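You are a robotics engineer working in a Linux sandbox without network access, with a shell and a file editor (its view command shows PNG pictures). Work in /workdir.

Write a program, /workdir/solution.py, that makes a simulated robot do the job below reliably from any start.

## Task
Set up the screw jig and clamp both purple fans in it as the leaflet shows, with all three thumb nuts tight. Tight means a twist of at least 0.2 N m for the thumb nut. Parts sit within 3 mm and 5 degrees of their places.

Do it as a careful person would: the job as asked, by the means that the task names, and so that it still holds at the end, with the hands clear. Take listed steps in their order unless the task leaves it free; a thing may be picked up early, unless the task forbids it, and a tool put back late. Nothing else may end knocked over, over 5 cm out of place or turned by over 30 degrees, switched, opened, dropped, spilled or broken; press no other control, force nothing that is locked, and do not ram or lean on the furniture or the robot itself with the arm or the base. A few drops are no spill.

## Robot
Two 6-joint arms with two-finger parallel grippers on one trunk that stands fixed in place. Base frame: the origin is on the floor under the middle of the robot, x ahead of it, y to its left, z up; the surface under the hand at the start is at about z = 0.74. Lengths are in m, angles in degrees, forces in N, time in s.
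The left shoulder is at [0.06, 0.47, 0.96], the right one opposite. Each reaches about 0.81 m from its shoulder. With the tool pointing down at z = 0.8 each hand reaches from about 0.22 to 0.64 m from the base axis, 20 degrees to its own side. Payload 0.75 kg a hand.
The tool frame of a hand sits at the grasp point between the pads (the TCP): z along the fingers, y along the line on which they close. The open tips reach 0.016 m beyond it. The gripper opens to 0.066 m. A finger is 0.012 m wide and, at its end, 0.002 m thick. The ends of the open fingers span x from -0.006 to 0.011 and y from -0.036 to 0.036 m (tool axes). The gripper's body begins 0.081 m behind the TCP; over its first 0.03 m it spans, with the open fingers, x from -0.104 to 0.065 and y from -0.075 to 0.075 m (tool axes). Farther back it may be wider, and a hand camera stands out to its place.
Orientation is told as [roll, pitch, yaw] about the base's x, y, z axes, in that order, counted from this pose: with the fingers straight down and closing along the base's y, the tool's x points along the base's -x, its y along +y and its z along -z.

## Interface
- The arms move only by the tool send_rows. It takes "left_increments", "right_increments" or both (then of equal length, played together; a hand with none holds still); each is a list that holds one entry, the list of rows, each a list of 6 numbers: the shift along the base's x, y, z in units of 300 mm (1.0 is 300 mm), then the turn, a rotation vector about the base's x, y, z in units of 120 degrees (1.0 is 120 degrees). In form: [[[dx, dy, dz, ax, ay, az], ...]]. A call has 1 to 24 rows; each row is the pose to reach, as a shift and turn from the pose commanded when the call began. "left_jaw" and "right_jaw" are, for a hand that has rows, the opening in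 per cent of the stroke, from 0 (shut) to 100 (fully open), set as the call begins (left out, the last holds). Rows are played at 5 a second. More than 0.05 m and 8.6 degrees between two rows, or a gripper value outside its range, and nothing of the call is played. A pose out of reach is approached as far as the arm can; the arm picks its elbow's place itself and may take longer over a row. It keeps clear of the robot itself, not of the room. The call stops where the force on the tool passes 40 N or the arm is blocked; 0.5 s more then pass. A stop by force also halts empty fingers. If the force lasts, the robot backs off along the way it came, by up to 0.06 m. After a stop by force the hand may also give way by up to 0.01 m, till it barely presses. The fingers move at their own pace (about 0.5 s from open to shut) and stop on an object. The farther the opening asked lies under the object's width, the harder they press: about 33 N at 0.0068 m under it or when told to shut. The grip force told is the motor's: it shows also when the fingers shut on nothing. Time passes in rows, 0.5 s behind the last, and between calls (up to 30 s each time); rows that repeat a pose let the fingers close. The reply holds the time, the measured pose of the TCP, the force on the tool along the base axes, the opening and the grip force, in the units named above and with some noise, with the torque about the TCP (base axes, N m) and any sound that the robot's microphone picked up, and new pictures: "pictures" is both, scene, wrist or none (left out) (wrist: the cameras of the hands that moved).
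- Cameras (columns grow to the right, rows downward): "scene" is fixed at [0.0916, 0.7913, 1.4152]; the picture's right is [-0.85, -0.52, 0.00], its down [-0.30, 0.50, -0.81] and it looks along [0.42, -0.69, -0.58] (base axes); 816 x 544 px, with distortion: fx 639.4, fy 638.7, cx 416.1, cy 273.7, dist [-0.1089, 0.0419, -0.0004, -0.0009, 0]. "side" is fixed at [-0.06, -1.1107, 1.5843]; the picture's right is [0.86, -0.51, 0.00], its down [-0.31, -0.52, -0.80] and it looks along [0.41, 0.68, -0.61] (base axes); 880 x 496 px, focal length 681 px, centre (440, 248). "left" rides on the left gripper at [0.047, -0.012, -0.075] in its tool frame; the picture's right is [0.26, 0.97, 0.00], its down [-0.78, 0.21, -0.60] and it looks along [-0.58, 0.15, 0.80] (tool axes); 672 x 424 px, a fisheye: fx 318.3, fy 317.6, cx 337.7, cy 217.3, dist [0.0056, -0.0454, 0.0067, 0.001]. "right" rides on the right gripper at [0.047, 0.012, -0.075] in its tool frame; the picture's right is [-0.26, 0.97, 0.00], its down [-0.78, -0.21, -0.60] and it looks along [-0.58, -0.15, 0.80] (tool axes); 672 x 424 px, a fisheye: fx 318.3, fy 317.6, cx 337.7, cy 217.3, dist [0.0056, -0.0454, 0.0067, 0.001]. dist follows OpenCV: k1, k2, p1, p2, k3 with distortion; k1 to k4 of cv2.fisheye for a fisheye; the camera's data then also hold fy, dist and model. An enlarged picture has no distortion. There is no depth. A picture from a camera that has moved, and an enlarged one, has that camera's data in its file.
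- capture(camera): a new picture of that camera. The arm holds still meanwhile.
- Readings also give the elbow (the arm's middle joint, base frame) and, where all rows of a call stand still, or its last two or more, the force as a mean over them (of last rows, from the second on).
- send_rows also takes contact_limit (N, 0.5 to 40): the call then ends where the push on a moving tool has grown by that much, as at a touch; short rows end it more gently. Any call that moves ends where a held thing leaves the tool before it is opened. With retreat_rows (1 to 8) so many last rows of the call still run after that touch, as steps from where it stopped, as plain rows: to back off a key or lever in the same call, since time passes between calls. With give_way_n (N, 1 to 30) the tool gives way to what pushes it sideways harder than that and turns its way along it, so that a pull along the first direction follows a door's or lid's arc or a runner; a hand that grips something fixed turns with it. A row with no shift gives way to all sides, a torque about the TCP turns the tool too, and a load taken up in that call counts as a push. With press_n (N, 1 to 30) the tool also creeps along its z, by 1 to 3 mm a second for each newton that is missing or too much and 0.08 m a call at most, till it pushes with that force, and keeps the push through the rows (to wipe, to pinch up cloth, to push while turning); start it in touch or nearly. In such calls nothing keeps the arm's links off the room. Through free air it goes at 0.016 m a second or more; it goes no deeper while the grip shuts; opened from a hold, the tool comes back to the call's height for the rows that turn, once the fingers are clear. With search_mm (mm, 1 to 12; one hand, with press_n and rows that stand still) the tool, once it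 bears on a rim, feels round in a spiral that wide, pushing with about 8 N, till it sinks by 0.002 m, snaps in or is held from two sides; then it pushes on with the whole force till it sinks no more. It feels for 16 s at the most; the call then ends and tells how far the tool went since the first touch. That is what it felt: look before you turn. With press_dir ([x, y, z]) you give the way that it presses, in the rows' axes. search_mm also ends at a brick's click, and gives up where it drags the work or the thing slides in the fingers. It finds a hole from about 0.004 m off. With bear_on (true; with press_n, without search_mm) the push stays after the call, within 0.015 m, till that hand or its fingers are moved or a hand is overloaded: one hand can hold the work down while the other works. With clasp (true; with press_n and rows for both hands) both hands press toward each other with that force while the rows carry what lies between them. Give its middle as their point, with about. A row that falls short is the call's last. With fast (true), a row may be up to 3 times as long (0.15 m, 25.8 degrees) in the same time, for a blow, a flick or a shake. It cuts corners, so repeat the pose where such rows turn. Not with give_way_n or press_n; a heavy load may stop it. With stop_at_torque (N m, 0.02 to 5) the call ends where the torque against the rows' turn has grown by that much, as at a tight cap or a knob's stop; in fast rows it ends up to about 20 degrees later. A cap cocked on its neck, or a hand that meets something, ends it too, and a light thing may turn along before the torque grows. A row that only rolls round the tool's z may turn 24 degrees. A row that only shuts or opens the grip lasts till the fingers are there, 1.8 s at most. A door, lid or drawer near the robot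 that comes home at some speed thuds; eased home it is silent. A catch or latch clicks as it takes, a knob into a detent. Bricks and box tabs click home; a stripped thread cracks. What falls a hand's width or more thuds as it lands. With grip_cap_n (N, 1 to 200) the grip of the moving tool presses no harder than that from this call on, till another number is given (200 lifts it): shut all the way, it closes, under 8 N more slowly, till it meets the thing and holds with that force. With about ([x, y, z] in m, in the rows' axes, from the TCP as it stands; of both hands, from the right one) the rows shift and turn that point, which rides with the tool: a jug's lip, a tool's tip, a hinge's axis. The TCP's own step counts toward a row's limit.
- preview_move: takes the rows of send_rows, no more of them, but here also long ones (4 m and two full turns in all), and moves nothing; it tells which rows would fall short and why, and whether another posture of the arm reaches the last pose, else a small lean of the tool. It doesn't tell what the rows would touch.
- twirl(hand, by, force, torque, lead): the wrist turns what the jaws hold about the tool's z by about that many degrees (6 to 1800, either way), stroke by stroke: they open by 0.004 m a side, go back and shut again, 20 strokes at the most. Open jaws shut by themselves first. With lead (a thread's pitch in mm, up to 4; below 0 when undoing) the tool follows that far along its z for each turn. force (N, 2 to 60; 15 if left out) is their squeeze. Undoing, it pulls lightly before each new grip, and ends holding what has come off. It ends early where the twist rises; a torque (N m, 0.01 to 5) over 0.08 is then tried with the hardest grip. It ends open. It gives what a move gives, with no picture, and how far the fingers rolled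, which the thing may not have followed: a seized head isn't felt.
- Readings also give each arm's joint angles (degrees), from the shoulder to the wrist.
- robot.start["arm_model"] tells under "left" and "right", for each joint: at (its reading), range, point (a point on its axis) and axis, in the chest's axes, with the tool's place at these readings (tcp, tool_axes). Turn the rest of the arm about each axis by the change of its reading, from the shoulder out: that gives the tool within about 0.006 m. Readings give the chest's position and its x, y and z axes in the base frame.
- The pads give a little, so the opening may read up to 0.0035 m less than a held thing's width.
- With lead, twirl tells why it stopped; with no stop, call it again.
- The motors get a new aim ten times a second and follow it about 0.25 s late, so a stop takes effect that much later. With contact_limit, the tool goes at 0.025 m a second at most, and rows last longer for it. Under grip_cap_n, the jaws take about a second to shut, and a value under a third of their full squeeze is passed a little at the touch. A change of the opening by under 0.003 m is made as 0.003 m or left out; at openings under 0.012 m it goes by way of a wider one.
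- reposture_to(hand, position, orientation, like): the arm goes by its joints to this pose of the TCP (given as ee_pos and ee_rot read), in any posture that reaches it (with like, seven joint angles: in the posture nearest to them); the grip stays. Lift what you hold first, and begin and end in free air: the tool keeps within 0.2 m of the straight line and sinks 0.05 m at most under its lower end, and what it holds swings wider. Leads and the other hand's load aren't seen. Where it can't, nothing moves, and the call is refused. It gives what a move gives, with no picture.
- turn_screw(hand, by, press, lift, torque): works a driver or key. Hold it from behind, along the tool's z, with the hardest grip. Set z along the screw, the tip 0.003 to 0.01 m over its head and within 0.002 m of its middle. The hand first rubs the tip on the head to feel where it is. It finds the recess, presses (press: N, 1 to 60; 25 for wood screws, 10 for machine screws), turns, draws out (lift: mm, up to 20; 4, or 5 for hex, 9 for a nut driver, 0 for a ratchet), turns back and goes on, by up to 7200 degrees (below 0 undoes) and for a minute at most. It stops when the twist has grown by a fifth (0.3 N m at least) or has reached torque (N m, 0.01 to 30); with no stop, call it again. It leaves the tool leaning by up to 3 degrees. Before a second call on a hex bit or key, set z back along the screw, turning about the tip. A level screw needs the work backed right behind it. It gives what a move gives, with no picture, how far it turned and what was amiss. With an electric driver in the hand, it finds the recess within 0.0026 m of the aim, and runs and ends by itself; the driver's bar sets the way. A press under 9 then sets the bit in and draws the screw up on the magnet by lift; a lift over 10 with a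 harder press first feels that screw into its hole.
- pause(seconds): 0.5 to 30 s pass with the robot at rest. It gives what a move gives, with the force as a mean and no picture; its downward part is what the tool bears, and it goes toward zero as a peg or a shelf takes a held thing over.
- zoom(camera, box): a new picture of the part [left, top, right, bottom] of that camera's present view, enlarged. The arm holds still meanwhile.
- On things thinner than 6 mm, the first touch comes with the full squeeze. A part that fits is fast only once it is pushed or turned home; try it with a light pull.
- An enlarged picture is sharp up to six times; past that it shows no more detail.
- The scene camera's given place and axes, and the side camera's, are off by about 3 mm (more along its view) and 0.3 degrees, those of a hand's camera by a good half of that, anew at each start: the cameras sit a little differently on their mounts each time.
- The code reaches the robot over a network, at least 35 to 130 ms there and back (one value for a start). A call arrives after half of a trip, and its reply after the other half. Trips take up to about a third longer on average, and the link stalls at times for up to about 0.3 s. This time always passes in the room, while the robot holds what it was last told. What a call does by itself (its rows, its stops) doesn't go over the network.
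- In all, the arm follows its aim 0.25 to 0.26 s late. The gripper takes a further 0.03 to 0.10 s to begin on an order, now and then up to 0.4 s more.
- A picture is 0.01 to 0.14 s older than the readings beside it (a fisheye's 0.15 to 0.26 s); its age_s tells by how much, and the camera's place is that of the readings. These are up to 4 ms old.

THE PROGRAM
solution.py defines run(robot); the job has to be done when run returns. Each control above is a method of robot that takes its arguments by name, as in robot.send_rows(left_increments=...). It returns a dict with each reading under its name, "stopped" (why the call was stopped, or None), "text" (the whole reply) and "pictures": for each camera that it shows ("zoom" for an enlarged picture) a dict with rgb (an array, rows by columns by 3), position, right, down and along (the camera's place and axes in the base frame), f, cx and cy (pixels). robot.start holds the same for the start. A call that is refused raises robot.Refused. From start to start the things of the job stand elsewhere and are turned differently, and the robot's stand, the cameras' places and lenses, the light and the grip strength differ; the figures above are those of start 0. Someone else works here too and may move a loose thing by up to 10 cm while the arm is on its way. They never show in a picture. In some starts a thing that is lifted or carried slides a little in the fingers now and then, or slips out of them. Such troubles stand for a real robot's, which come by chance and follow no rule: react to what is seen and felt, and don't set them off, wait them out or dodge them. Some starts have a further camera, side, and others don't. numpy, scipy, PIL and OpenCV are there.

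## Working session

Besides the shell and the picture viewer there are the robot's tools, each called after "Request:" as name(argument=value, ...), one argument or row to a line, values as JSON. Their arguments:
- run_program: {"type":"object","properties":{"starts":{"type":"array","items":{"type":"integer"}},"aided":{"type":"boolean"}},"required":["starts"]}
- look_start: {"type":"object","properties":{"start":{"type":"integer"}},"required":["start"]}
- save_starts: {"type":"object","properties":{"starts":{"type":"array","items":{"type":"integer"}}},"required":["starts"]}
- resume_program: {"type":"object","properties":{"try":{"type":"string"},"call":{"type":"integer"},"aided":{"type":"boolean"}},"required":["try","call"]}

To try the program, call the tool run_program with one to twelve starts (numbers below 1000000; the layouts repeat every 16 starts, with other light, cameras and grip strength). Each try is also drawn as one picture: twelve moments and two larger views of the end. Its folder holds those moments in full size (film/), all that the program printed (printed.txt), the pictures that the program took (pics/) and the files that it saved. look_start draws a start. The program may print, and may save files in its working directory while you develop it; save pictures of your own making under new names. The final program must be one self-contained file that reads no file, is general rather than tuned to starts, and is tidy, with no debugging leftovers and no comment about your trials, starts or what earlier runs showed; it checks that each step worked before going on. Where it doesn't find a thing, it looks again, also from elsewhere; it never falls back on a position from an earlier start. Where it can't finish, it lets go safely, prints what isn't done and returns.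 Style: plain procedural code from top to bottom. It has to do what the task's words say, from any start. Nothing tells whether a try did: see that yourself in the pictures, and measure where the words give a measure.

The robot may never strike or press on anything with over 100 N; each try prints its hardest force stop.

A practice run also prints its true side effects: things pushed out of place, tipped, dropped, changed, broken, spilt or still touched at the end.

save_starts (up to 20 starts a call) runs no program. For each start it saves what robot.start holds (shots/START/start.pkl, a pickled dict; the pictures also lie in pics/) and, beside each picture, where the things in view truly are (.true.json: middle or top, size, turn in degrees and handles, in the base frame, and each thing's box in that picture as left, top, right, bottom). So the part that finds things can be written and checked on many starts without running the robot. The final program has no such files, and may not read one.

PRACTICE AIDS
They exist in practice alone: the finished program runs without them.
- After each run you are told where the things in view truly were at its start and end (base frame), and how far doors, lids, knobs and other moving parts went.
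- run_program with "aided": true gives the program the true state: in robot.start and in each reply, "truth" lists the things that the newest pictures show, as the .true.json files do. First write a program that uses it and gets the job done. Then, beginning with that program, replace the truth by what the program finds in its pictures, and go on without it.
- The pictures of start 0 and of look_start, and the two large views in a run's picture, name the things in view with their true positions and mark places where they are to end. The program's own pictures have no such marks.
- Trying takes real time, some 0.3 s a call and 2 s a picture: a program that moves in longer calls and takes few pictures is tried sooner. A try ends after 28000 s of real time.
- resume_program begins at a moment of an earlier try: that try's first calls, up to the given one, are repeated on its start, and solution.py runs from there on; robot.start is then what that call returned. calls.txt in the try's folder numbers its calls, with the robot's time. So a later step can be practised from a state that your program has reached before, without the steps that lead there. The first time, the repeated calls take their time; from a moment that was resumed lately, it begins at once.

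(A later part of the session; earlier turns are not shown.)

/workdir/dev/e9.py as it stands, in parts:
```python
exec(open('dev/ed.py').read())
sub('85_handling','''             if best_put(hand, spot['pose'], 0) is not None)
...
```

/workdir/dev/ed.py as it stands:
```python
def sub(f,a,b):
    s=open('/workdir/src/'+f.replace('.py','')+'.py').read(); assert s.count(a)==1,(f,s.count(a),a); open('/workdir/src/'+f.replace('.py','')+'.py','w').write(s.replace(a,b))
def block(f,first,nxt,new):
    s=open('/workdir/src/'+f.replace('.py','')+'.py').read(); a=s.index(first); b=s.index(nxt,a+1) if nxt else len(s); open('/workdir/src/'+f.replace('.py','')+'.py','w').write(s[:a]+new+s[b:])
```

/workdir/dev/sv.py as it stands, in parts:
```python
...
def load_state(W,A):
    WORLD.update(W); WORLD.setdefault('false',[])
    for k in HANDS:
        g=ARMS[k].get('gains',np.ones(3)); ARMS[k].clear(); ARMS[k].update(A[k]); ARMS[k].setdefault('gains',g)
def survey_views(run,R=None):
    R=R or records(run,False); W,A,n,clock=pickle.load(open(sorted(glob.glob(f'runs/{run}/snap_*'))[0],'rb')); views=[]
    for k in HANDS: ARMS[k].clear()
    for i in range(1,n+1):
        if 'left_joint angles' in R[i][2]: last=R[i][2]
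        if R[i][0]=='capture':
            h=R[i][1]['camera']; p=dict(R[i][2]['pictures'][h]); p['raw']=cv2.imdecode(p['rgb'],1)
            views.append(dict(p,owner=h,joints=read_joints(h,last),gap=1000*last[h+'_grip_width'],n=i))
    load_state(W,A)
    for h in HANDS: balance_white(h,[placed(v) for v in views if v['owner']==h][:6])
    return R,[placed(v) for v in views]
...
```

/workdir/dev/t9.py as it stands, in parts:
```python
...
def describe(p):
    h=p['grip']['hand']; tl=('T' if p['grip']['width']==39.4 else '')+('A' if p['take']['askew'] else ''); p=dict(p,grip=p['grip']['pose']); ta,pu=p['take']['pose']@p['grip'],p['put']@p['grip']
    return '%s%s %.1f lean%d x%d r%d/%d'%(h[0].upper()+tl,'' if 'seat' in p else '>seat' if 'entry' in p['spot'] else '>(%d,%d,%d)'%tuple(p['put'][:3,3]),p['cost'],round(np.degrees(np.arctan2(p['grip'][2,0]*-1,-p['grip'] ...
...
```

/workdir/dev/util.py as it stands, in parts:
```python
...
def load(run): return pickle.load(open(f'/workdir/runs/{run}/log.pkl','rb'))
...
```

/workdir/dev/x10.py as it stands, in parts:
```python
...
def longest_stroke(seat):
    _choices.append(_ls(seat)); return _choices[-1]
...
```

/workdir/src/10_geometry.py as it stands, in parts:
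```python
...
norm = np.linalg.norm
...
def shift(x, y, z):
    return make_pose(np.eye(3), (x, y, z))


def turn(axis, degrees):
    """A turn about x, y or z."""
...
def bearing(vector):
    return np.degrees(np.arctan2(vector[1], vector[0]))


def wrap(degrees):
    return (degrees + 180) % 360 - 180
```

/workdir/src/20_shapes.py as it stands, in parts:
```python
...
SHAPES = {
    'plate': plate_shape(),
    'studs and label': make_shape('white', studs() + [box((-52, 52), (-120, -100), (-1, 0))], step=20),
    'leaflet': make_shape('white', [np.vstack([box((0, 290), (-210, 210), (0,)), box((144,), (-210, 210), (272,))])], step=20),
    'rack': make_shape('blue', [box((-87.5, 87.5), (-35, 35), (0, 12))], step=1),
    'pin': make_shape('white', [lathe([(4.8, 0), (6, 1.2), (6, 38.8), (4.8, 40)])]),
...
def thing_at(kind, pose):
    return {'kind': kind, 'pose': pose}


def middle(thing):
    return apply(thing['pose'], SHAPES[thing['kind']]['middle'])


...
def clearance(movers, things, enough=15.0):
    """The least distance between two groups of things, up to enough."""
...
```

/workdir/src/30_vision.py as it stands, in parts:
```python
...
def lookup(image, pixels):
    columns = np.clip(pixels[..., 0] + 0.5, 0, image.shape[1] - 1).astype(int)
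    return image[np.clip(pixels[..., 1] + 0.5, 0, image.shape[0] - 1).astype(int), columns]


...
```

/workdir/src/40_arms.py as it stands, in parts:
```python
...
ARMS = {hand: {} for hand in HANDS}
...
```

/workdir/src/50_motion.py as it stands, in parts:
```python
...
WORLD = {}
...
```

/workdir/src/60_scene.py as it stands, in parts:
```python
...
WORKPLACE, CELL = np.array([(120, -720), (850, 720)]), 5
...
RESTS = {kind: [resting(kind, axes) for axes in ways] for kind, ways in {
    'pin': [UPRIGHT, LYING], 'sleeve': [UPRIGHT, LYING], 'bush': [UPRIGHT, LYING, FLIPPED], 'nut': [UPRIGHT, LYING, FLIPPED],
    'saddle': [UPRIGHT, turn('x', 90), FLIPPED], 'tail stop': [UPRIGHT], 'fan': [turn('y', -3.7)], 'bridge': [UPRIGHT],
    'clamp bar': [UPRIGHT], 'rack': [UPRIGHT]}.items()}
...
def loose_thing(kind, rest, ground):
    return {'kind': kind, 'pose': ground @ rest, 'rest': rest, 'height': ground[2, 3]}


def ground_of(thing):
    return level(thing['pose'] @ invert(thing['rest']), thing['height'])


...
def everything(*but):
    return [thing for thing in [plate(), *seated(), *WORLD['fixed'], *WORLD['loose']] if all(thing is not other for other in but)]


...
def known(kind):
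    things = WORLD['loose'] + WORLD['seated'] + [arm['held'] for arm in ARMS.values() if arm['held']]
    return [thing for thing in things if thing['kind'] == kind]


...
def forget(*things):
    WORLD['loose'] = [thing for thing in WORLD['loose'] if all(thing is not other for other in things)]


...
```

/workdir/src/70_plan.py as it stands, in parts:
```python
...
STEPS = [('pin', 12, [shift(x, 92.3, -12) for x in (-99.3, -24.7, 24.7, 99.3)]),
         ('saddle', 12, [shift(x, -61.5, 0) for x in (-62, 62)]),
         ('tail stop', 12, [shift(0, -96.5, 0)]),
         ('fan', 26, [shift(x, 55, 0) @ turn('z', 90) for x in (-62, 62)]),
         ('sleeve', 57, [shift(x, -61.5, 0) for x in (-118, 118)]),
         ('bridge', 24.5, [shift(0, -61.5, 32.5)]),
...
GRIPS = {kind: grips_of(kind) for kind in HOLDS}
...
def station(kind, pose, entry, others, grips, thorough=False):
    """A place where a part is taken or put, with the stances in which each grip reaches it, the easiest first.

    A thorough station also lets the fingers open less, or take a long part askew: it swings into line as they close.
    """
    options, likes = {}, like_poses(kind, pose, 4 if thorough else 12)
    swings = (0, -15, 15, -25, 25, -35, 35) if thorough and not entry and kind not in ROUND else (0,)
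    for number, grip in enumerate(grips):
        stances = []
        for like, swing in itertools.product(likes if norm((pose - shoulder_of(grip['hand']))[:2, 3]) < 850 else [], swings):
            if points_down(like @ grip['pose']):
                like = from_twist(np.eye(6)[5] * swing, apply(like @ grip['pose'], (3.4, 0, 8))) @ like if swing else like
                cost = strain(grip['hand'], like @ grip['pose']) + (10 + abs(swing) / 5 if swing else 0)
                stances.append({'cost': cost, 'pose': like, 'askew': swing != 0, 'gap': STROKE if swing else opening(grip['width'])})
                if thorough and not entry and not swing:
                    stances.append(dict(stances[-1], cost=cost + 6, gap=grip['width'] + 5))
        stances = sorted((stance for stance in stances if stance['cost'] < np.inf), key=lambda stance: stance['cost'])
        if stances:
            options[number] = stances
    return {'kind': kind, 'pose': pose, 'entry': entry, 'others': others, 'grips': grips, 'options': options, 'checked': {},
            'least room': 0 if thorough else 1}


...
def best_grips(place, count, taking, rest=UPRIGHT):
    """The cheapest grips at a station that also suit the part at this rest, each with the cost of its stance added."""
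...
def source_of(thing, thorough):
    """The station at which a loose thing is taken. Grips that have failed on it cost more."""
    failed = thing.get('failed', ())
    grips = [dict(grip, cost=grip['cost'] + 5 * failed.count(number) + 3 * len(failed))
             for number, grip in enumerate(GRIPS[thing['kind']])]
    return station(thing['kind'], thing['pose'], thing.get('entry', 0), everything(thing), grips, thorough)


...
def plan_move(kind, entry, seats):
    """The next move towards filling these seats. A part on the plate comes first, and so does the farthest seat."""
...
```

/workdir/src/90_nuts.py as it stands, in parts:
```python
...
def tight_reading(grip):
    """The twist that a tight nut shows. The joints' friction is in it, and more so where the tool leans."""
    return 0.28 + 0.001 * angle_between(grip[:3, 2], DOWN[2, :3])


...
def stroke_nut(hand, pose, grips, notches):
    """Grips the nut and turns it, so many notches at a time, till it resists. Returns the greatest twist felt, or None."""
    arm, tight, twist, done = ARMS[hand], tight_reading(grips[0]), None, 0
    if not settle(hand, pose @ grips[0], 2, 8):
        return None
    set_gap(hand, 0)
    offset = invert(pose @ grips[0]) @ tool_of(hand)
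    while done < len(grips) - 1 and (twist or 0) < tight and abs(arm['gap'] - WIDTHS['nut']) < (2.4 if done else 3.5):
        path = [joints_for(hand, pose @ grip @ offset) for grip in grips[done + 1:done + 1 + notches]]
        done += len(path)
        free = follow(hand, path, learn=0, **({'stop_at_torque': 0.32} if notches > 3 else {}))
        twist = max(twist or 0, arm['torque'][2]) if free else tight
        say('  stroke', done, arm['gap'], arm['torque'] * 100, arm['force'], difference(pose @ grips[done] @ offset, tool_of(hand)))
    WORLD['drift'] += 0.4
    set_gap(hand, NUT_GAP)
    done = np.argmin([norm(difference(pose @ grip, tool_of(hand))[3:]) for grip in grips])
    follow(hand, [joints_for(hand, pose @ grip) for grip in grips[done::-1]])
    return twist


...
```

```bash
cd /workdir; for r in 030_start47 030_start50 030_start51 030_start56 029_start38 029_start43; do echo == $r; grep -B5 -A5 'nut again' runs/$r/log.txt | grep -v ' way ' | cut -c1-135 | head -9; done
```

```text
== 030_start47
[744 1254]   nut 0.84 155 [-0.4 -0.6 -0.4] 55.85 []
[745 1255]   settle [ 1.2  1.   4.7 -0.1 -0.3 -0.1]
[746 1256]   settle [ 0.6  0.8  2.7  0.  -0.6  0.2]
[747 1257]   settle [-1.3 -1.   1.2 -0.1  0.3  0.2]
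[748 1258]   settle [ 3.7  0.8  6.8  0.3 -0.6 -0.4]
[749 1259] NOTE nut again
[752 1263]   lock right 0.89 330 0.68 3.17 [ 0.  -0.3  0.1 -0.1  0.1 -0.3]
[752 1263]   arc right 20 45.0
[755 1267]   lock right 0.99 151 0.64 0.95 [-0.1 -0.4 -0.5  0.   0.   0.1]
== 030_start50
[776 1314]   stroke 15 26.2 [ -3. -42.  16.] [-14.    7.4   1.6] [ 2.5  1.2  0.9 -0.7 -0.4  1. ]
[779 1319]   nut 0.82 156 [-2.9  5.6 -1.4] 53.33 []
[780 1321]   settle [-0.8  0.6 -0.3  0.1  0.1 -0.2]
[782 1325]   stroke 15 26.2 [ -5. -35.  18.] [-10.5   6.5   0.2] [ 2.1  1.6  1.1 -0.9 -0.4  0.7]
[785 1331]   nut 0.28 50 [-0.4  1.3 -0.8] 52.48 []
[786 1333] NOTE nut again
[789 1337]   lock left 0.79 270 0.88 9.93 [-3.1  4.3  0.6 -0.   0.1  1.3]
[789 1337]   arc left 16 45.0
[792 1342]   nut 0.9 151 [-1.1  0.5 -0.2] 53.11 []
== 030_start51
[707 1150]   stroke 12 26.0 [ 7. -8. 10.] [-12.5 -15.    4. ] [-2.   4.6  0.   0.3  0.4  0.9]
[710 1154]   nut 0.61 113 [-1.6 -2.2 -0.3] 51.5 []
[711 1155]   settle [-0.4 -0.3  0.9 -0.   0.2 -0. ]
[713 1159]   stroke 12 26.0 [26. 10. 13.] [-11.2 -14.9   3.6] [-2.   6.   0.5 -0.1  0.   0.9]
[716 1164]   nut 0.48 84 [-1.2 -1.3 -1.8] 49.65 []
[717 1166] NOTE nut again
[720 1169]   lock right 0.77 266 1.28 11.83 [-4.  -4.9  0.3 -0.1  0.1 -1.7]
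[720 1169]   arc right 13 45.0
[723 1172]   lock right 0.98 131 0.34 3.55 [-0.5 -0.5  0.1  0.  -0.   0.1]
== 030_start56
[769 1244]   stroke 12 25.9 [35. 12. 13.] [-6.1 -8.1  2.1] [-2.8  6.4 -0.  -0.6  0.5  1.3]
[770 1246]   stroke 15 25.9 [29. -5. 13.] [-5.  -8.2  1.6] [-2.6  8.2  0.4  0.1  0.6  1.3]
[771 1247]   stroke 18 25.9 [19.  5. 12.] [-13.3 -14.2   4.3] [-2.3  9.4  1.   0.8  0.6  1.6]
[774 1254]   lock right 0.71 89 2.26 0.57 [-1.1 -1.1 -1.3  0.  -0.1 -0.3]
[774 1254]   nut 0.47 76 [ 1.8 -1.4 -0.8] 41.43 []
[775 1256] NOTE nut again
[778 1260]   lock right 0.95 327 2.33 3.17 [ 0.6 -6.   0.3 -0.3 -0.1 -1.4]
[778 1260]   arc right 19 45.0
[781 1265]   lock right 0.79 126 2.07 0.95 [-0.   1.5  1.  -0.2 -0.1 -0. ]
== 029_start38
[821 1371]   nut 0.85 161 [ 0.3  0.7 -0.1] 55.1 []
[822 1372]   settle [-1.8 -1.8 -3.3 -0.3  0.4 -0.2]
[823 1373]   settle [-1.9 -1.8 -3.6 -0.3  0.5 -0.2]
[824 1374]   settle [-2.1 -1.6 -3.9 -0.4  0.5 -0.1]
[825 1375]   settle [-2.3 -1.6 -4.3 -0.4  0.5 -0.1]
[826 1376] NOTE nut again
[829 1381]   lock right 0.69 235 0.91 7.63 [ 5.1  1.3  0.5 -0.1 -0.  -0.1]
[829 1381]   arc right 14 45.0
[832 1385]   lock right 0.92 116 1.81 2.29 [-4.4 -0.2 -0.5  0.   0.   0. ]
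== 029_start43
[820 1418]   stroke 15 26.2 [ 19. -47.  10.] [-7.9  2.6  0.7] [ 0.2 -2.  -0.2 -0.2 -0.5  0.5]
[821 1419]   stroke 18 26.2 [ 14. -62.  12.] [-7.2  1.5 -0.1] [ 0.  -1.7  0.2 -0.2 -0.5  0.6]
[822 1420]   stroke 21 26.2 [-25. -51.  14.] [-10.8   4.2   0.2] [ 0.1 -1.9  0.  -0.3 -0.8  0.3]
[823 1422]   stroke 22 26.2 [-25. -49.  13.] [-12.3   3.3   0.2] [-0.1 -1.7  0.3 -0.1 -1.   0.3]
[827 1429]   nut 0.21 40 [-1.4  1.5 -0.5] 43.19 []
[828 1431] NOTE nut again
[831 1436]   lock left 0.92 293 2.02 6.95 [-1.3  1.4  0.7 -0.   0.3  2.3]
[831 1436]   arc left 23 35.0
[834 1442]   nut 0.81 134 [-0.2 -0.9 -0.3] 43.37 []
```

```bash
cd /workdir; python3 - <<'E'
exec(open('dev/ed.py').read())
sub('90_nuts','''    """Grips the nut and turns it, so many notches at a time, till it resists. Returns the greatest twist felt, or None."""
    arm, tight, twist, done = ARMS[hand], tight_reading(grips[0]), None, 0
''','''    """Grips the nut and turns it, so many notches at a time, till it resists hard or long. Returns the greatest twist, or None."""
    arm, tight, twist, done, resisting = ARMS[hand], tight_reading(grips[0]), None, 0, 0
''')
sub('90_nuts','''    while done < len(grips) - 1 and (twist or 0) < tight and abs(''','''    while done < len(grips) - 1 and resisting < 3 and abs(''')
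sub('90_nuts','''        twist = max(twist or 0, arm['torque'][2]) if free else tight
''','''        twist = max(twist or 0, arm['torque'][2]) if free else tight
        resisting += 3 if twist > tight + 0.15 or not free else twist >= tight
''')
E
grep -n "no plan" -B8 -A14 runs/030_start56/log.txt | grep -v 'way\|settle' | cut -c1-170; grep "noticed tail" runs/029_start40/log.txt runs/030_start56/log.txt runs/025_start24/log.txt;  grep -A1 "MARK tail" runs/029_start40/log.txt runs/025_start24/log.txt | grep plan
```

```text
180-[174 267]   near [  1.    0.5 -16.2   0.2   0.2   0. ]
181-[175 268]   slide 0 [-0.7 -0.2 -6.4  0.1  0.3 -0.1] [-4.5 -2.8  3.2]
182-[176 269]   slide 0 [-0.7 -0.1 -0.6  0.1  0.2 -0.1] [-5.  -3.1  3.5]
183-[178 270]   held 0.97 261 [-0.  -0.  -0.  -0.1 -0.1  0. ] 0.95
184-[178 270]   home True [-0.8 -0.1 -0.4 -0.   0.3 -0.1] 0.79
185-[182 274]   lock right 0.92 511 0.5 0.36 [-0.   0.  -0.2 -0.   0.1 -0. ]
186-[182 274]   check saddle 0.98 242 0.57 0.96
187-[182 274] MARK tail stop
188:[182 274] NOTE no plan
190-[185 279]   identify tail stop 1.66 [ 718.6 -563.1  749.8] [0. 0. 1.] None
191-[185 279]   noticed tail stop [ 718.6 -563.1  749.8] [0. 0. 1.] []
192-[185 279] MARK tail stop
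193-[185 279]   plan right 17.14 True [ -3.3   0.   20.9   0.  -45.    0. ] [ 718.6 -563.1  740. ] [ 507. -183.  758.] True
195-[188 284]   locate 1.0 289 1.66 0.58 [ 0.4  0.3  0.5  0.  -0.2 -0.4]
198-[192 290]   gripped 15.1 [-1.   1.5 -2.   0.2 -0.   0. ]
199-[194 292]   held 0.94 260 [ 1.7  0.   1.3 -0.5  0.3  0.5] 0.86
201-[197 298]   lock right 0.93 236 0.85 0.11 [ 1.5  0.2  1.  -0.1  0.  -0.3]
202-[197 298]   held 0.9 251 [ 0.  -0.1  0.2  0.2  0.1 -0.1] 0.74
runs/029_start40/log.txt:[50 67]   noticed tail stop [ 718.6 -570.   749.8] [0. 0. 1.] []
runs/030_start56/log.txt:[50 70]   noticed tail stop [ 720.2 -565.2  749.8] [0. 0. 1.] []
runs/030_start56/log.txt:[185 279]   noticed tail stop [ 718.6 -563.1  749.8] [0. 0. 1.] []
runs/025_start24/log.txt:[50 73]   noticed tail stop [ 718.  -569.3  749.8] [0. 0. 1.] []
runs/029_start40/log.txt-[183 286]   plan right 17.35 True [ -3.3   0.   20.9   0.  -45.    0. ] [ 718.6 -570.   740. ] [ 507.6 -187.8  758. ] True
runs/025_start24/log.txt-[183 304]   plan right 17.53 True [ -3.3   0.   20.9   0.  -45.    0. ] [ 718.  -569.3  740. ] [ 506.7 -186.2  758. ] True
```

```bash
cd /workdir; cat dev/t13.py; cat dev/t10.py; cat dev/lib.py
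```

```text
# Monte Carlo of the planner: one thing moved by up to 10 cm and toppled
exec(open('/workdir/dev/sv.py').read())
src=open('/workdir/dev/t9.py').read(); exec(src[src.index('def describe'):src.rindex('if __name__')])
say=lambda *a:None
def setup(run,kind,seed):
    marks=[l.split()[0][1:] for l in open(f'runs/{run}/log.txt') if l.strip().endswith('MARK '+kind)]
    if not marks: return None
    W,A,n,c=pickle.load(open(f'runs/{run}/snap_{int(marks[0]):04d}.pkl','rb')); WORLD.clear(); load_state(W,A); WORLD['lost']=[]
    rng=np.random.default_rng([seed,len(kind),int(run.split('start')[1])]); things=[t for t in WORLD['loose'] if t['kind']==kind]
    if not things: return None
    th=things[rng.integers(len(things))]; rest=rng.integers(len(RESTS[kind]))
    for _ in range(200):
        a,r=rng.uniform(0,6.28),rng.uniform(30,100); p=middle(th)[:2]+r*np.array([np.cos(a),np.sin(a)])
        yaw=rng.uniform(0,360) if kind in ROUND or rest else bearing(th['pose'][:3,0])+rng.uniform(-25,25)
        new=loose_thing(kind,RESTS[kind][rest],shift(*p,TABLE)@turn('z',yaw))
        if lookup(WORLD['table'],(p-WORKPLACE[0])/CELL) and clearance([new],everything(th),8)>=8 and ground_height(middle(new))==TABLE: break
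    else: return None
    forget(th); WORLD['loose'].append(new); return new,rest,yaw
def trial(run,kind,seed):
    s=setup(run,kind,seed)
    if not s: return
    new,rest,yaw=s; _,entry,seats=[q for q in STEPS if q[0]==kind][0]; seats=list(seats); out=[]; t=time.time(); worst=0
    gap=clearance([new],everything(new),30)
    for _ in range(2*len(seats)+5):
        if not seats or not any(t['kind']==kind for t in WORLD['loose']): break
        t1=time.time(); p=plan_move(kind,entry,seats); worst=max(worst,time.time()-t1)
        if not p: out.append('NONE'); break
        if p['thing'] is new or p['thing'].get('tag'): out.append(describe(p).split(' x')[0])
        forget(p['thing'])
        if 'seat' in p: WORLD['seated'].append(thing_at(kind,p['seat'])); seats=[q for q in seats if q is not p['seat']]
        else: WORLD['loose'].append(dict(p['spot'],moves=p['thing'].get('moves',0)+1,tag=p['thing'] is new or p['thing'].get('tag')))
    else: out.append('LOOP')
    print(run,kind,seed,'rest',rest,middle(new)[:2].round(),'yaw %.0f gap %.0f:'%(yaw,gap),' | '.join(out),'(%.0f s, %.0f)'%(time.time()-t,worst),flush=True)
if __name__=='__main__':
    for run in sys.argv[2:]:
        for kind,_,_ in STEPS: trial(run,kind,int(sys.argv[1]))
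exec(open('/workdir/dev/h7.py').read().split("if __name__")[0])
src=open('/workdir/dev/t9.py').read(); exec(src[src.index('def describe'):src.rindex('if __name__')])
def world_of(run):
    fn=f'/workdir/dev/cache2_{run}.pkl'
    if os.path.exists(fn): load_state(*pickle.load(open(fn,'rb')))
    else:
        R,views=survey_views(run); WORLD.update(loose=[],lost=[]); notice(views)
        for k,p in truth_in_world(R,run):
            if k in('pin','bush') and not any(norm(middle(t)-p)<12 for t in known(k)) and missing(k): WORLD['loose'].append(loose_thing(k,RESTS[k][0],shift(*p[:2],TABLE)))
        WORLD['table']=map_table(views); pickle.dump((WORLD,ARMS),open(fn,'wb'))
if __name__=='__main__':
  for run in sys.argv[1:]:
    world_of(run); t=time.time(); print('=====',run,{k:len(known(k))-COUNTS[k] for k in COUNTS if len(known(k))!=COUNTS[k]})
    for kind,entry,seats in STEPS:
        out=[]; seats=list(seats); t1=time.time()
        for _ in range(10):
            if not seats: break
            p=plan_move(kind,entry,seats)
            if not p: out.append('NONE' if any(t['kind']==kind for t in WORLD['loose']) else 'none'); WORLD['seated'].append(thing_at(kind,seats.pop(0))); continue
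            out.append(describe(p)+(' stand%.0f'%stand_room(p['take']['pose']@p['grip']['pose']) if stand_room(p['take']['pose']@p['grip']['pose'])<30 else '')); WORLD['loose']=[t for t in WORLD['loose'] if t is not p['thing']]
            if 'seat' in p: WORLD['seated'].append(thing_at(kind,p['seat'])); seats=[q for q in seats if q is not p['seat']]
            else: WORLD['loose'].append(dict(p['spot'],moves=p['thing'].get('moves',0)+1))
        print(kind,' | '.join(out),'(%.0f s)'%(time.time()-t1))
    print('arcs',[(c[0],len(c[1])) if c else None for c in [longest_stroke(WORLD['plate']@n['pose']) for n in known('nut')]],'%.0f s'%(time.time()-t),flush=True)
import sys,time,json,glob,os; sys.path.insert(0,'/workdir/dev')
from util import *
for f in sorted(glob.glob('/workdir/src/*.py')): exec(compile(open(f).read(),f,'exec'))
np.set_printoptions(precision=2,suppress=True,linewidth=200)
def overlay(view,things,others=(),k=1,im=None,col=None,spacing=3):
    im=cv2.resize(view['rgb'],None,fx=k,fy=k,interpolation=cv2.INTER_CUBIC) if im is None else im
    rows=outline(view,list(things),list(others),spacing)
    for (u,v),r in zip((project(view,rows[:,:3])+0.5)*k-0.5,rows): cv2.circle(im,(int(u*16),int(v*16)),9,col or ((255,0,0) if r[6:9].any() else (255,0,255)),-1,cv2.LINE_AA,4)
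    return im
def campose_mm(pic):
    U,_,V=np.linalg.svd(np.array([pic['right'],pic['down'],pic['along']]).T); return make_pose(U@V,np.array(pic['position'])*1000)
def readpose(r,h): return make_pose(Rotation.from_euler('xyz',r[h+'_ee_rot'],degrees=True).as_matrix()@np.diag([-1,1,-1]),np.array(r[h+'_ee_pos'])*1000)
from scipy.spatial import cKDTree
def shapefit(build,g,free,cases,nz,reaches=(8,6,4,3,2,2),prior=0.05):
    """build(g) sets SHAPES; cases(z) -> list of (view, things, others)"""
    g=dict(g); z=np.zeros(nz)
    def model(g,z):
        build(g); out=[]
        for view,things,others in cases(z):
            rows=outline(view,things,others,1); px,nn,_,_=linearise(view,rows,np.zeros(3),np.eye(6)[:,:1]); out.append((px,nn,rows[:,9]))
        return out
    def resid(ms,meas):
        r=[]
        for (px,nn,_),(P,N,w,P0) in zip(ms,meas):
            f=lambda p,n:np.c_[p,8*(n[:,0]**2-n[:,1]**2),16*n.prod(1)]
            d,j=cKDTree(f(px,nn)).query(f(P0,N)); r.append(np.where(d<2.5,((P-px[j])*nn[j]).sum(1)*np.sign((nn[j]*N).sum(1)),np.nan))
        return np.concatenate(r)
    for reach in reaches:
        ms=model(g,z); meas=[]
        for (view,_,_),(px,nn,k) in zip(cases(z),ms):
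            o,w=edge_offsets(view,px[::3],nn[::3],k[::3]==2,reach); meas.append((px[::3]+o[:,None]*nn[::3],nn[::3],w,px[::3]))
        y=resid(ms,meas); w=np.concatenate([m[2] for m in meas])
        A=[(y-resid(model(dict(g,**{f:g[f]+0.05}),z),meas))/0.05 for f in free]
        build(g); b0=build; build=lambda g:None
        A+=[(y-resid(model(g,z+0.03*e),meas))/0.03 for e in np.eye(nz)]; build=b0
        A=np.array(A).T; ok=np.isfinite(A).all(1)&(np.abs(A).max(1)<25); A,y,w=A[ok],y[ok],w[ok]; d=np.zeros(A.shape[1]); z0=np.r_[np.zeros(len(free)),z]
        for sc in (reach,reach/2,reach/3,reach/3):
            ww=w/(1+((y-A@d)/sc)**2)**2; H=A.T@(A*ww[:,None])+np.eye(len(d))*np.r_[[3]*len(free),[prior]*nz]; d=np.linalg.solve(H,A.T@(ww*y)-prior*z0)
        for j,f in enumerate(free): g[f]+=d[j]
        z=z+d[len(free):]
    r=y-A@d; good=(abs(r)<1)&(w>.2); build(g)
    print(' '.join('%s=%.2f'%(f,g[f]) for f in free),'| n',good.sum(),'/',len(r),'rms %.2f'%r[good].std())
    return g,z
def mount0(h):
    s=1 if h=='left' else -1
    U,_,V=np.linalg.svd(np.array([[0.2555*s,-0.776,-0.5767],[0.9668,0.2052*s,0.1522*s],[0,-0.5964,0.8027]])); return make_pose(U@V,[47,-12.4*s,-75.5])
def records(run,pics=True):
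    out=[]
    with open(f'/workdir/runs/{run}/rec.pkl','rb') as f:
        while True:
            try: n,kw,d=pickle.load(f)
            except (EOFError,pickle.UnpicklingError): break
            if pics:
                for p in d['pictures'].values(): p['rgb']=cv2.imdecode(p['rgb'],1)
            out.append((n,kw,d))
    return out
def say(*a): print(*[round(float(x),2) if isinstance(x,(float,np.floating)) else x for x in a])
def aimtrace(R,h):
    out=[];P=None
    for i,(n,kw,d) in enumerate(R):
        if n=='reposture_to' and kw['hand']==h: P=make_pose(Rotation.from_euler('xyz',kw['orientation'],degrees=True).as_matrix(),np.array(kw['position'])*1000)@DOWN; rows=[P]
        elif n=='send_rows' and h+'_increments' in kw:
            rows=[from_twist(np.array(r)*ROW_UNITS,P[:3,3])@P for r in kw[h+'_increments'][0]]; P=rows[-1]
        else: continue
        out.append((i,np.array([ideal_joints(invert(shoulder_of(h))@p)[0] for p in rows]),read_joints(h,d)))
    return out
class Replay:
    """Feeds recorded replies, whatever the arguments."""
    class Refused(Exception): pass
    def __init__(s,run): s.R=records(run); s.start=s.R[0][2]; s.n=0
    def __getattr__(s,name):
        def call(**kw):
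            s.n+=1; assert s.R[s.n][0]==name,(s.n,name,s.R[s.n][0]); return s.R[s.n][2]
        return call
def handmask(view,swell=0.7,k=3):
    px=np.stack(np.meshgrid(np.arange(0,view['rgb'].shape[1],k),np.arange(0,view['rgb'].shape[0],k)),-1).astype(float); eye=view['pose'][:3,3]
    m=np.isfinite(first_hit(eye,eye+sight_lines(view,px.reshape(-1,2)),view['hand'],swell)).reshape(px.shape[:2])
    return cv2.resize(m.astype(np.uint8),view['rgb'].shape[1::-1],interpolation=cv2.INTER_LINEAR)
def views_of(run):
    rb=Replay(run); wake_up(rb); out=[]
    for i,(n,kw,d) in enumerate(rb.R[1:],1):
        take_readings(d)
        if n=='capture': out.append(dict(view_of(kw['camera'],d['pictures'][kw['camera']]),n=i))
    return out
```

```bash
cd /workdir; python3 - <<'E'
exec(open('dev/ed.py').read())
sub('70_plan',"(0, -15, 15, -25, 25, -35, 35) if thorough","(0, -15, 15, -25, 25, -35, 35, -45, 45, -55, 55) if thorough")
E
cat > dev/t14.py <<'E'
# sensitivity of the planner: the whole scene shifted
exec(open('/workdir/dev/sv.py').read())
src=open('/workdir/dev/t9.py').read(); exec(src[src.index('def describe'):src.rindex('if __name__')])
say=lambda *a:None
def trial(run,kind,d,verbose=False):
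    marks=[l.split()[0][1:] for l in open(f'runs/{run}/log.txt') if l.strip().endswith('MARK '+kind)]
    W,A,n,c=pickle.load(open(f'runs/{run}/snap_{int(marks[0]):04d}.pkl','rb')); WORLD.clear(); load_state(W,A); WORLD['lost']=[]
    m=shift(*d,0); WORLD['plate']=m@WORLD['plate']
    for t in WORLD['loose']+WORLD['fixed']: t['pose']=m@t['pose']
    if kind=='tighten':
        arcs=[longest_stroke(WORLD['plate']@n['pose']) for n in known('nut')]
        if verbose or not all(a and len(a[1])>9 for a in arcs): print(run,d,'arcs',[(c[0],len(c[1])) if c else None for c in arcs],flush=True)
        return
    _,entry,seats=[q for q in STEPS if q[0]==kind][0]; seats=list(seats); out=[]; t=time.time(); top=0
    for _ in range(2*len(seats)+5):
        if not seats or not any(t['kind']==kind for t in WORLD['loose']): break
        p=plan_move(kind,entry,seats)
        if not p: out.append('NONE'); break
        out.append(describe(p)); top=max(top,p['cost']); forget(p['thing'])
        if 'seat' in p: WORLD['seated'].append(thing_at(kind,p['seat'])); seats=[q for q in seats if q is not p['seat']]
        else: WORLD['loose'].append(dict(p['spot'],moves=p['thing'].get('moves',0)+1))
    else: out.append('LOOP')
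    if verbose or out[-1:] in(['NONE'],['LOOP']) or top>32: print(run,kind,d,' | '.join(out),'(%.0f s)'%(time.time()-t),flush=True)
if __name__=='__main__':
    shifts=eval(sys.argv[1]); kinds=sys.argv[2].split(',') if sys.argv[2]!='all' else [s[0] for s in STEPS]+['tighten']
    for run in sys.argv[3:]:
        for d in shifts:
            for kind in kinds: trial(run,kind,d,sys.argv[2]!='all')
E
python3 dev/t14.py "[(0,0),(5,0),(10,0),(20,0),(30,0),(45,0)]" "tail stop" 030_start56 | cut -c1-200
```

```text
030_start56 tail stop (0, 0) RA 16.1 lean40 x0 r574/411 (1 s)
030_start56 tail stop (5, 0) RA 16.8 lean40 x0 r579/415 (1 s)
030_start56 tail stop (10, 0) RA 18.1 lean40 x0 r584/419 (1 s)
030_start56 tail stop (20, 0) RA>(320,120,740) 19.9 lean40 x0 r581/524 | R 1.9 lean30 x0 r548/454 (5 s)
030_start56 tail stop (30, 0) NONE (1 s)
030_start56 tail stop (45, 0) NONE (1 s)
```

```bash
cd /workdir; export OMP_NUM_THREADS=1 OPENBLAS_NUM_THREADS=1; (python3 dev/t14.py "[(12,0),(-12,0),(0,14),(0,-14)]" all 030_start{48,49,50,51,52,53,54,55} > /tmp/s1.txt 2>&1 & python3 dev/t14.py "[(12,0),(-12,0),(0,14),(0,-14)]" all 030_start{56,57,58,47} 029_start{43,44,45,46} > /tmp/s2.txt 2>&1; wait); cat /tmp/s1.txt /tmp/s2.txt | cut -c1-260
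```

```text
030_start51 clamp bar (12, 0) R>(520,-260,740) 4.7 lean20 x-40 r582/393 | R>(460,-300,740) 0.0 lean0 x0 r502/431 | R>(530,-320,740) 0.0 lean0 x0 r431/489 | R>(460,-300,740) 0.0 lean0 x0 r489/431 | R>(530,-320,740) 0.0 lean0 x0 r431/489 | R>(460,-300,740) 0.0 l
030_start52 fan (12, 0) L 5.5 lean20 x-80 r578/589 | L>(602,175,742) 0.1 lean10 x-64 r521/496 | L>(607,287,742) 0.0 lean0 x-64 r532/492 | L>(602,175,742) 0.0 lean0 x-64 r492/532 | L>(607,287,742) 0.0 lean0 x-64 r532/492 | L>(602,175,742) 0.0 lean0 x-64 r492/53
030_start56 pin (12, 0) L 2.1 lean40 x0 r518/549 | R 1.2 lean30 x0 r544/550 | L 0.6 lean20 x0 r375/549 | NONE (4 s)
030_start56 pin (0, -14) L 2.1 lean40 x0 r543/549 | R 1.0 lean30 x0 r526/531 | L 0.7 lean20 x0 r369/553 | NONE (3 s)
```

```bash
cd /workdir; cat > dev/r7.py <<'E'
exec(open('/workdir/dev/sv.py').read())
E=[]
for run in sorted(glob.glob('runs/02[359]_*')+glob.glob('runs/030_*')):
    with open(run+'/rec.pkl','rb') as f: st=pickle.load(f)[2]
    tr=st.get('truth'); 
    if not tr: continue
    p=[t for t in tr if 'plate' in t['name']][0]
    W,A,n,c=pickle.load(open(sorted(glob.glob(run+'/snap_*'))[0],'rb'))
    e=np.r_[W['plate'][:2,3]-1000*np.array(p['centre'][:2]),wrap(bearing(W['plate'][:3,0])-p['yaw'])]; E.append(e)
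E=np.array(E); print(len(E),'mean',E.mean(0),'sd',E.std(0),'min',E.min(0),'max',E.max(0))
E
python3 dev/r7.py; export OMP_NUM_THREADS=1; python3 dev/t14.py "[(0,0),(4,0),(8,0),(0,-7),(0,7)]" pin 030_start56 | cut -c1-250 &  python3 dev/t14.py "[(0,0),(4,0),(8,0)]" fan 030_start52 | cut -c1-200;  python3 dev/t14.py "[(0,0),(4,0),(8,0)]" "clamp bar" 030_start51 | cut -c1-200; wait
```

```text
030_start56 pin (0, 0) L 2.0 lean40 x0 r535/540 | R 1.0 lean30 x0 r539/541 | L 0.5 lean20 x0 r364/542 | L 8.0 lean50 x0 r584/523 (2 s)
030_start56 pin (4, 0) L 2.0 lean40 x0 r539/543 | R 1.1 lean30 x0 r541/544 | L 0.5 lean20 x0 r368/544 | L 8.9 lean55 x0 r580/536 (3 s)
030_start56 pin (8, 0) L 2.0 lean40 x0 r542/546 | R 1.1 lean30 x0 r542/547 | L 0.6 lean20 x0 r372/546 | NONE (3 s)
030_start56 pin (0, -7) L 2.0 lean40 x0 r539/545 | R 1.0 lean30 x0 r533/536 | L 0.6 lean20 x0 r367/547 | L 8.7 lean55 x0 r579/538 (3 s)
030_start56 pin (0, 7) L 1.9 lean30 x0 r438/565 | L 1.0 lean20 x0 r362/559 | L 0.5 lean20 x0 r361/536 | L 6.6 lean50 x0 r582/518 (1 s)
030_start52 fan (0, 0) L>(340,109,742) 22.1 lean0 x-64 r519/515 | RT 18.8 lean20 x-70 r480/596 | L 6.2 lean10 x-64 r573/593 (8 s)
030_start52 fan (4, 0) L 3.7 lean20 x-64 r585/573 | L>(567,307,742) 0.0 lean0 x-64 r548/448 | L>(627,267,742) 0.0 lean0 x-64 r448/517 | L>(567,307,742) 0.0 lean0 x-64 r517/448 | L>(627,267,742) 0.0 le
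030_start52 fan (8, 0) L 4.4 lean20 x-64 r589/576 | L>(577,267,742) 0.1 lean0 x-64 r552/471 | L>(617,287,742) 0.0 lean0 x-64 r471/501 | L>(597,247,742) 0.0 lean0 x-64 r501/497 | L>(577,287,742) 0.0 le
030_start51 clamp bar (0, 0) R 21.6 lean55 x-56 r463/587 (0 s)
030_start51 clamp bar (4, 0) R 24.9 lean55 x-56 r467/591 (0 s)
030_start51 clamp bar (8, 0) R 29.8 lean55 x-68 r459/591 (0 s)Traceback (most recent call last):
  File "/workdir/dev/r7.py", line 8, in <module>
    W,A,n,c=pickle.load(open(sorted(glob.glob(run+'/snap_*'))[0],'rb'))
                             ~~~~~~~~~~~~~~~~~~~~~~~~~~~~~~~~^^^
IndexError: list index out of range
```

```bash
cd /workdir; sed -i "s/    if not tr: continue/    if not tr or not glob.glob(run+'\/snap_*'): continue/" dev/r7.py; python3 dev/r7.py; for r in runs/0*_start{4,20,36,52}; do echo $r; grep -A1 'MARK fan' $r/log.txt 2>/dev/null | grep 'plan' | cut -c1-150; done 2>/dev/null | tail -22
```

```text
47 mean [-1.08 -1.79 -0.48] sd [13.13  9.91  2.22] min [-31.23 -20.84  -5.07] max [23.13 16.57  3.7 ]
[205 332]   plan left 0.47 False [-66.    0.   27.7  15.7  -0.  179.3] [598.5 203.4 742.7] [330.   49.1 742.7]
[229 374]   plan right 14.21 True [-73.2   3.4  27.9 -21.1 -39.5   7.7] [330.   49.1 742.7] [595.8  47.2 758. ]
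[260 438]   plan left 5.76 True [-66.    0.   27.7  15.7  -0.  179.3] [673.4 339.3 742.7] [472.3  58.7 758. ]
runs/022_start4
[202 340]   plan left 17.66 False [-66.    0.   27.7  15.7  -0.  179.3] [601.4 205.5 742.7] [330.   49.1 742.7] False
[236 406]   plan right 15.46 False [-60.6   0.   26.5   0.    0.    0. ] [333.6  42.4 742.7] [ 659.1 -400.   742.7] False
[269 460]   plan right 12.45 True [-71.6   3.6  28.3 -21.5 -29.6   5.8] [ 664.8 -401.8  742.7] [596.4  48.2 758. ] False
[293 507]   plan left 5.46 True [-80.5   0.   28.4  31.3  -0.  177.3] [671.5 341.6 742.7] [473.  60. 758.] False
runs/025_start20
[206 335]   plan left 20.6 False [-67.4   0.   26.5   0.    0.  180. ] [597.9 198.6 742.7] [340.  109.1 742.7] False
[227 381]   plan right 17.39 True [-69.9   3.6  28.4 -21.8 -19.8   3.8] [342.2 105.  742.7] [596.8  46.5 758. ] False
[262 459]   plan left 5.56 True [-66.    0.   27.7  15.7  -0.  179.3] [673.4 339.3 742.7] [473.9  58.6 758. ] False
runs/029_start36
[218 354]   plan left 22.17 False [-67.4   0.   26.5   0.    0.  180. ] [599.3 204.3 742.7] [340.  109.1 742.7] False
[241 393]   plan right 19.02 True [-69.9   3.6  28.4 -21.8 -19.8   3.8] [340.8 105.6 742.7] [597.2  47.9 758. ] False
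[264 434]   plan left 5.42 True [-66.    0.   27.7  15.7  -0.  179.3] [672.5 340.9 742.7] [473.8  59.4 758. ] False
[306 499]   plan left 1.32 True [-62.9  -0.   28.6  46.6  -0.  173.9] [490.8 237.3 742.7] [473.8  59.5 758. ] False
runs/030_start52
[209 350]   plan left 22.09 False [-67.4   0.   26.5   0.    0.  180. ] [599.4 204.6 742.7] [340.  109.1 742.7] False
[232 393]   plan right 18.86 True [-69.9   3.6  28.4 -21.8 -19.8   3.8] [341.9 107.4 742.7] [597.1  48.1 758. ] False
[256 436]   plan left 6.2 True [-66.    0.   27.7  15.7  -0.  179.3] [673.7 341.3 742.7] [473.7  59.8 758. ] False
[319 571]   plan left 1.64 True [-62.9  -0.   28.6  46.6  -0.  173.9] [481.8 282.9 742.7] [473.8  59.6 758. ] False
```

```bash
cd /workdir
cat > dev/t15.py <<'E'
# dry run of the planner on made-up layouts
exec(open('/workdir/dev/sv.py').read())
src=open('/workdir/dev/t9.py').read(); exec(src[src.index('def describe'):src.rindex('if __name__')])
say=lambda *a:None
RUNS=['030_start%d'%k for k in range(47,59)]+['029_start%d'%k for k in range(43,47)]
def made_up(seed):
    rng=np.random.default_rng(seed); run=RUNS[seed%16]
    W,A,n,c=pickle.load(open(sorted(glob.glob(f'runs/{run}/snap_*'))[0],'rb')); WORLD.clear(); load_state(W,A); WORLD['lost']=[]
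    true=1000*np.array(pickle.load(open(f'runs/{run}/rec.pkl','rb'))[2]['truth'][0]['centre'][:2])
    d=np.round((np.clip(true+rng.uniform(-1,1,2)*(30,50),(400,-100),(565,150))-true)/CELL).astype(int); m=shift(*d*CELL,0)
    WORLD['table']=ndimage.shift(WORLD['table'],d[::-1],order=0)
    yaw=rng.uniform(-180,180) if rng.random()<0.7 else bearing(WORLD['plate'][:3,0])
    WORLD['plate']=shift(*(m@WORLD['plate'])[:3,3])@turn('z',yaw); WORLD['home']=WORLD['plate']
    for t in WORLD['fixed']: t['pose']=m@t['pose']
    loose,WORLD['loose']=WORLD['loose'],[]
    for t in sorted(loose,key=lambda t:-SHAPES[t['kind']]['radius']):
        for k in range(400):
            p=(m@ground_of(t))[:3,3]+np.r_[rng.normal(0,10+k,2),0]
            new=loose_thing(t['kind'],RESTS[t['kind']][0],shift(*p)@turn('z',bearing(t['pose'][:3,0])+rng.uniform(-1,1)*(15 if t['kind']=='fan' else 180 if k<100 else 20)))
            far=min(norm(p[:2]-(60,470*s)) for s in (1,-1))
            if 195<p[0] and far<720 and lookup(ndimage.binary_closing(WORLD['table'],iterations=8) if k%50==0 else WORLD['table'],(p[:2]-WORKPLACE[0])/CELL) and clearance([new],everything(),16)>=16: WORLD['loose'].append(new); break
    return true+d*CELL,yaw
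def dry(verbose=False):
    bad=[]
    for kind,entry,seats in STEPS:
        seats=list(seats); out=[]
        for _ in range(len(seats)*2+3):
            if not seats or not any(t['kind']==kind for t in WORLD['loose']): break
            p=plan_move(kind,entry,seats)
            if not p: out.append('NONE'); break
            if 'tug' in p: out.append('TUG%s'%np.round(p['tug'])); WORLD['plate']=p['plate']; continue
            out.append(describe(p)); forget(p['thing'])
            if 'seat' in p: WORLD['seated'].append(thing_at(kind,p['seat'])); seats=[q for q in seats if q is not p['seat']]
            else: WORLD['loose'].append(dict(p['spot'],moves=p['thing'].get('moves',0)+1))
        else: out.append('LOOP')
        if verbose: print(' ',kind,' | '.join(out))
        bad+=[kind+':'+o for o in out if o.startswith('TUG')]
        if out[-1:] in (['NONE'],['LOOP']):
            th=[t for t in WORLD['loose'] if t['kind']==kind]
            seatok=[bool(best_grips(station(kind,WORLD['plate']@s,entry,everything(*th[:len(th)==1]),GRIPS[kind],True),1,False)) for s in seats]
            takeok=[bool(best_grips(source_of(t,True),1,True)) for t in th]
            bad.append('%s %s seat%s take%s%s'%(kind,out[-1],np.int_(seatok),np.int_(takeok),[middle(t)[:2].round().astype(int).tolist() for t,o in zip(th,takeok) if not o] or ''))
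            forget(*th)
        for s in seats: WORLD['seated'].append(thing_at(kind,s))
    arcs=[longest_stroke(WORLD['plate']@n['pose']) for n in WORLD['seated'] if n['kind']=='nut']
    if not all(a and len(a[1])>7 for a in arcs): bad.append('arcs %s'%[len(a[1]) if a else 0 for a in arcs])
    return bad
if __name__=='__main__':
    for seed in eval(sys.argv[1]):
        t=time.time(); at,yaw=made_up(seed); bad=dry(len(sys.argv)>2)
        print(seed,at,'%.0f'%yaw,'; '.join(bad) or 'ok','(%.0f s)'%(time.time()-t),flush=True)
E
export OMP_NUM_THREADS=1 OPENBLAS_NUM_THREADS=1; (timeout 560 python3 dev/t15.py "range(0,64,2)" > /tmp/m1.txt 2>&1 & timeout 560 python3 dev/t15.py "range(1,64,2)" > /tmp/m2.txt 2>&1; wait); sort -n /tmp/m1.txt /tmp/m2.txt | cut -c1-200
```

```text
0 [505. -75.] -174 ok (19 s)
1 [495.  45.] 162 ok (16 s)
2 [480.  30.] -90 ok (9 s)
3 [470. -25.] -88 ok (10 s)
4 [565. -54.] -90 ok (13 s)
5 [548.  37.] -77 ok (13 s)
6 [445. 135.] -45 bridge LOOP seat[1] take[1] (36 s)
7 [555. -10.] -94 ok (13 s)
8 [435. 100.] 104 ok (14 s)
9 [ 502. -102.] 100 tail stop LOOP seat[0] take[1] (30 s)
10 [520.  20.] -95 ok (13 s)
11 [400.   0.] -170 ok (15 s)
12 [454. 114.] -115 ok (12 s)
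13 [465.  85.] -91 ok (16 s)
14 [515.  85.] -87 clamp bar NONE seat[1] take[0][[717, -176]] (14 s)
15 [555.  80.] -164 pin LOOP seat[0] take[1] (44 s)
16 [500. -55.] -55 ok (18 s)
17 [515. -35.] -47 ok (17 s)
18 [490.  70.] -150 tail stop LOOP seat[1] take[1] (38 s)
19 [490.  45.] -158 ok (16 s)
20 [545. -59.] 8 fan LOOP seat[1] take[1] (39 s)
21 [543.  17.] -5 fan LOOP seat[1] take[1] (60 s)
22 [435. 120.] 55 ok (13 s)
23 [555. -35.] -139 pin LOOP seat[0] take[1] (50 s)
24 [435.  40.] 2 ok (10 s)
25 [ 462. -102.] -48 ok (25 s)
26 [495.  25.] 77 tail stop LOOP seat[0] take[1] (31 s)
27 [405. -20.] -64 ok (20 s)
28 [489. 109.] -178 ok (11 s)
29 [420.  50.] -85 ok (11 s)
30 [480.  95.] 33 ok (13 s)
31 [565.   5.] -10 fan LOOP seat[1] take[1] (47 s)
32 [475. -45.] -64 ok (16 s)
33 [490.   5.] -86 ok (10 s)
34 [465.  85.] 54 ok (14 s)
35 [485.  -5.] -88 ok (10 s)
36 [540. -64.] -90 ok (11 s)
37 [538.  22.] 73 tail stop LOOP seat[0] take[1] (30 s)
38 [445. 125.] -91 ok (14 s)
39 [545. -45.] -70 fan LOOP seat[1 1] take[1 1] (62 s)
40 [460.  70.] -88 ok (12 s)
41 [507. -67.] 118 ok (42 s)
42 [510.  45.] -95 ok (17 s)
44 [444.  44.] 169 ok (15 s)
46 [520.  60.] 44 ok (18 s)
48 [490. -40.] 70 ok (16 s)
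50 [510.  85.] 170 ok (19 s)
52 [565. -49.] -178 saddle LOOP seat[0] take[1]; fan LOOP seat[0] take[1]; sleeve LOOP seat[0] take[1]; nut LOOP seat[0] take[1]; arcs [22, 25, 0] (63 s)
54 [430. 150.] 28 ok (12 s)
56 [460.   0.] -88 ok (9 s)
58 [485.  90.] -105 ok (14 s)
```

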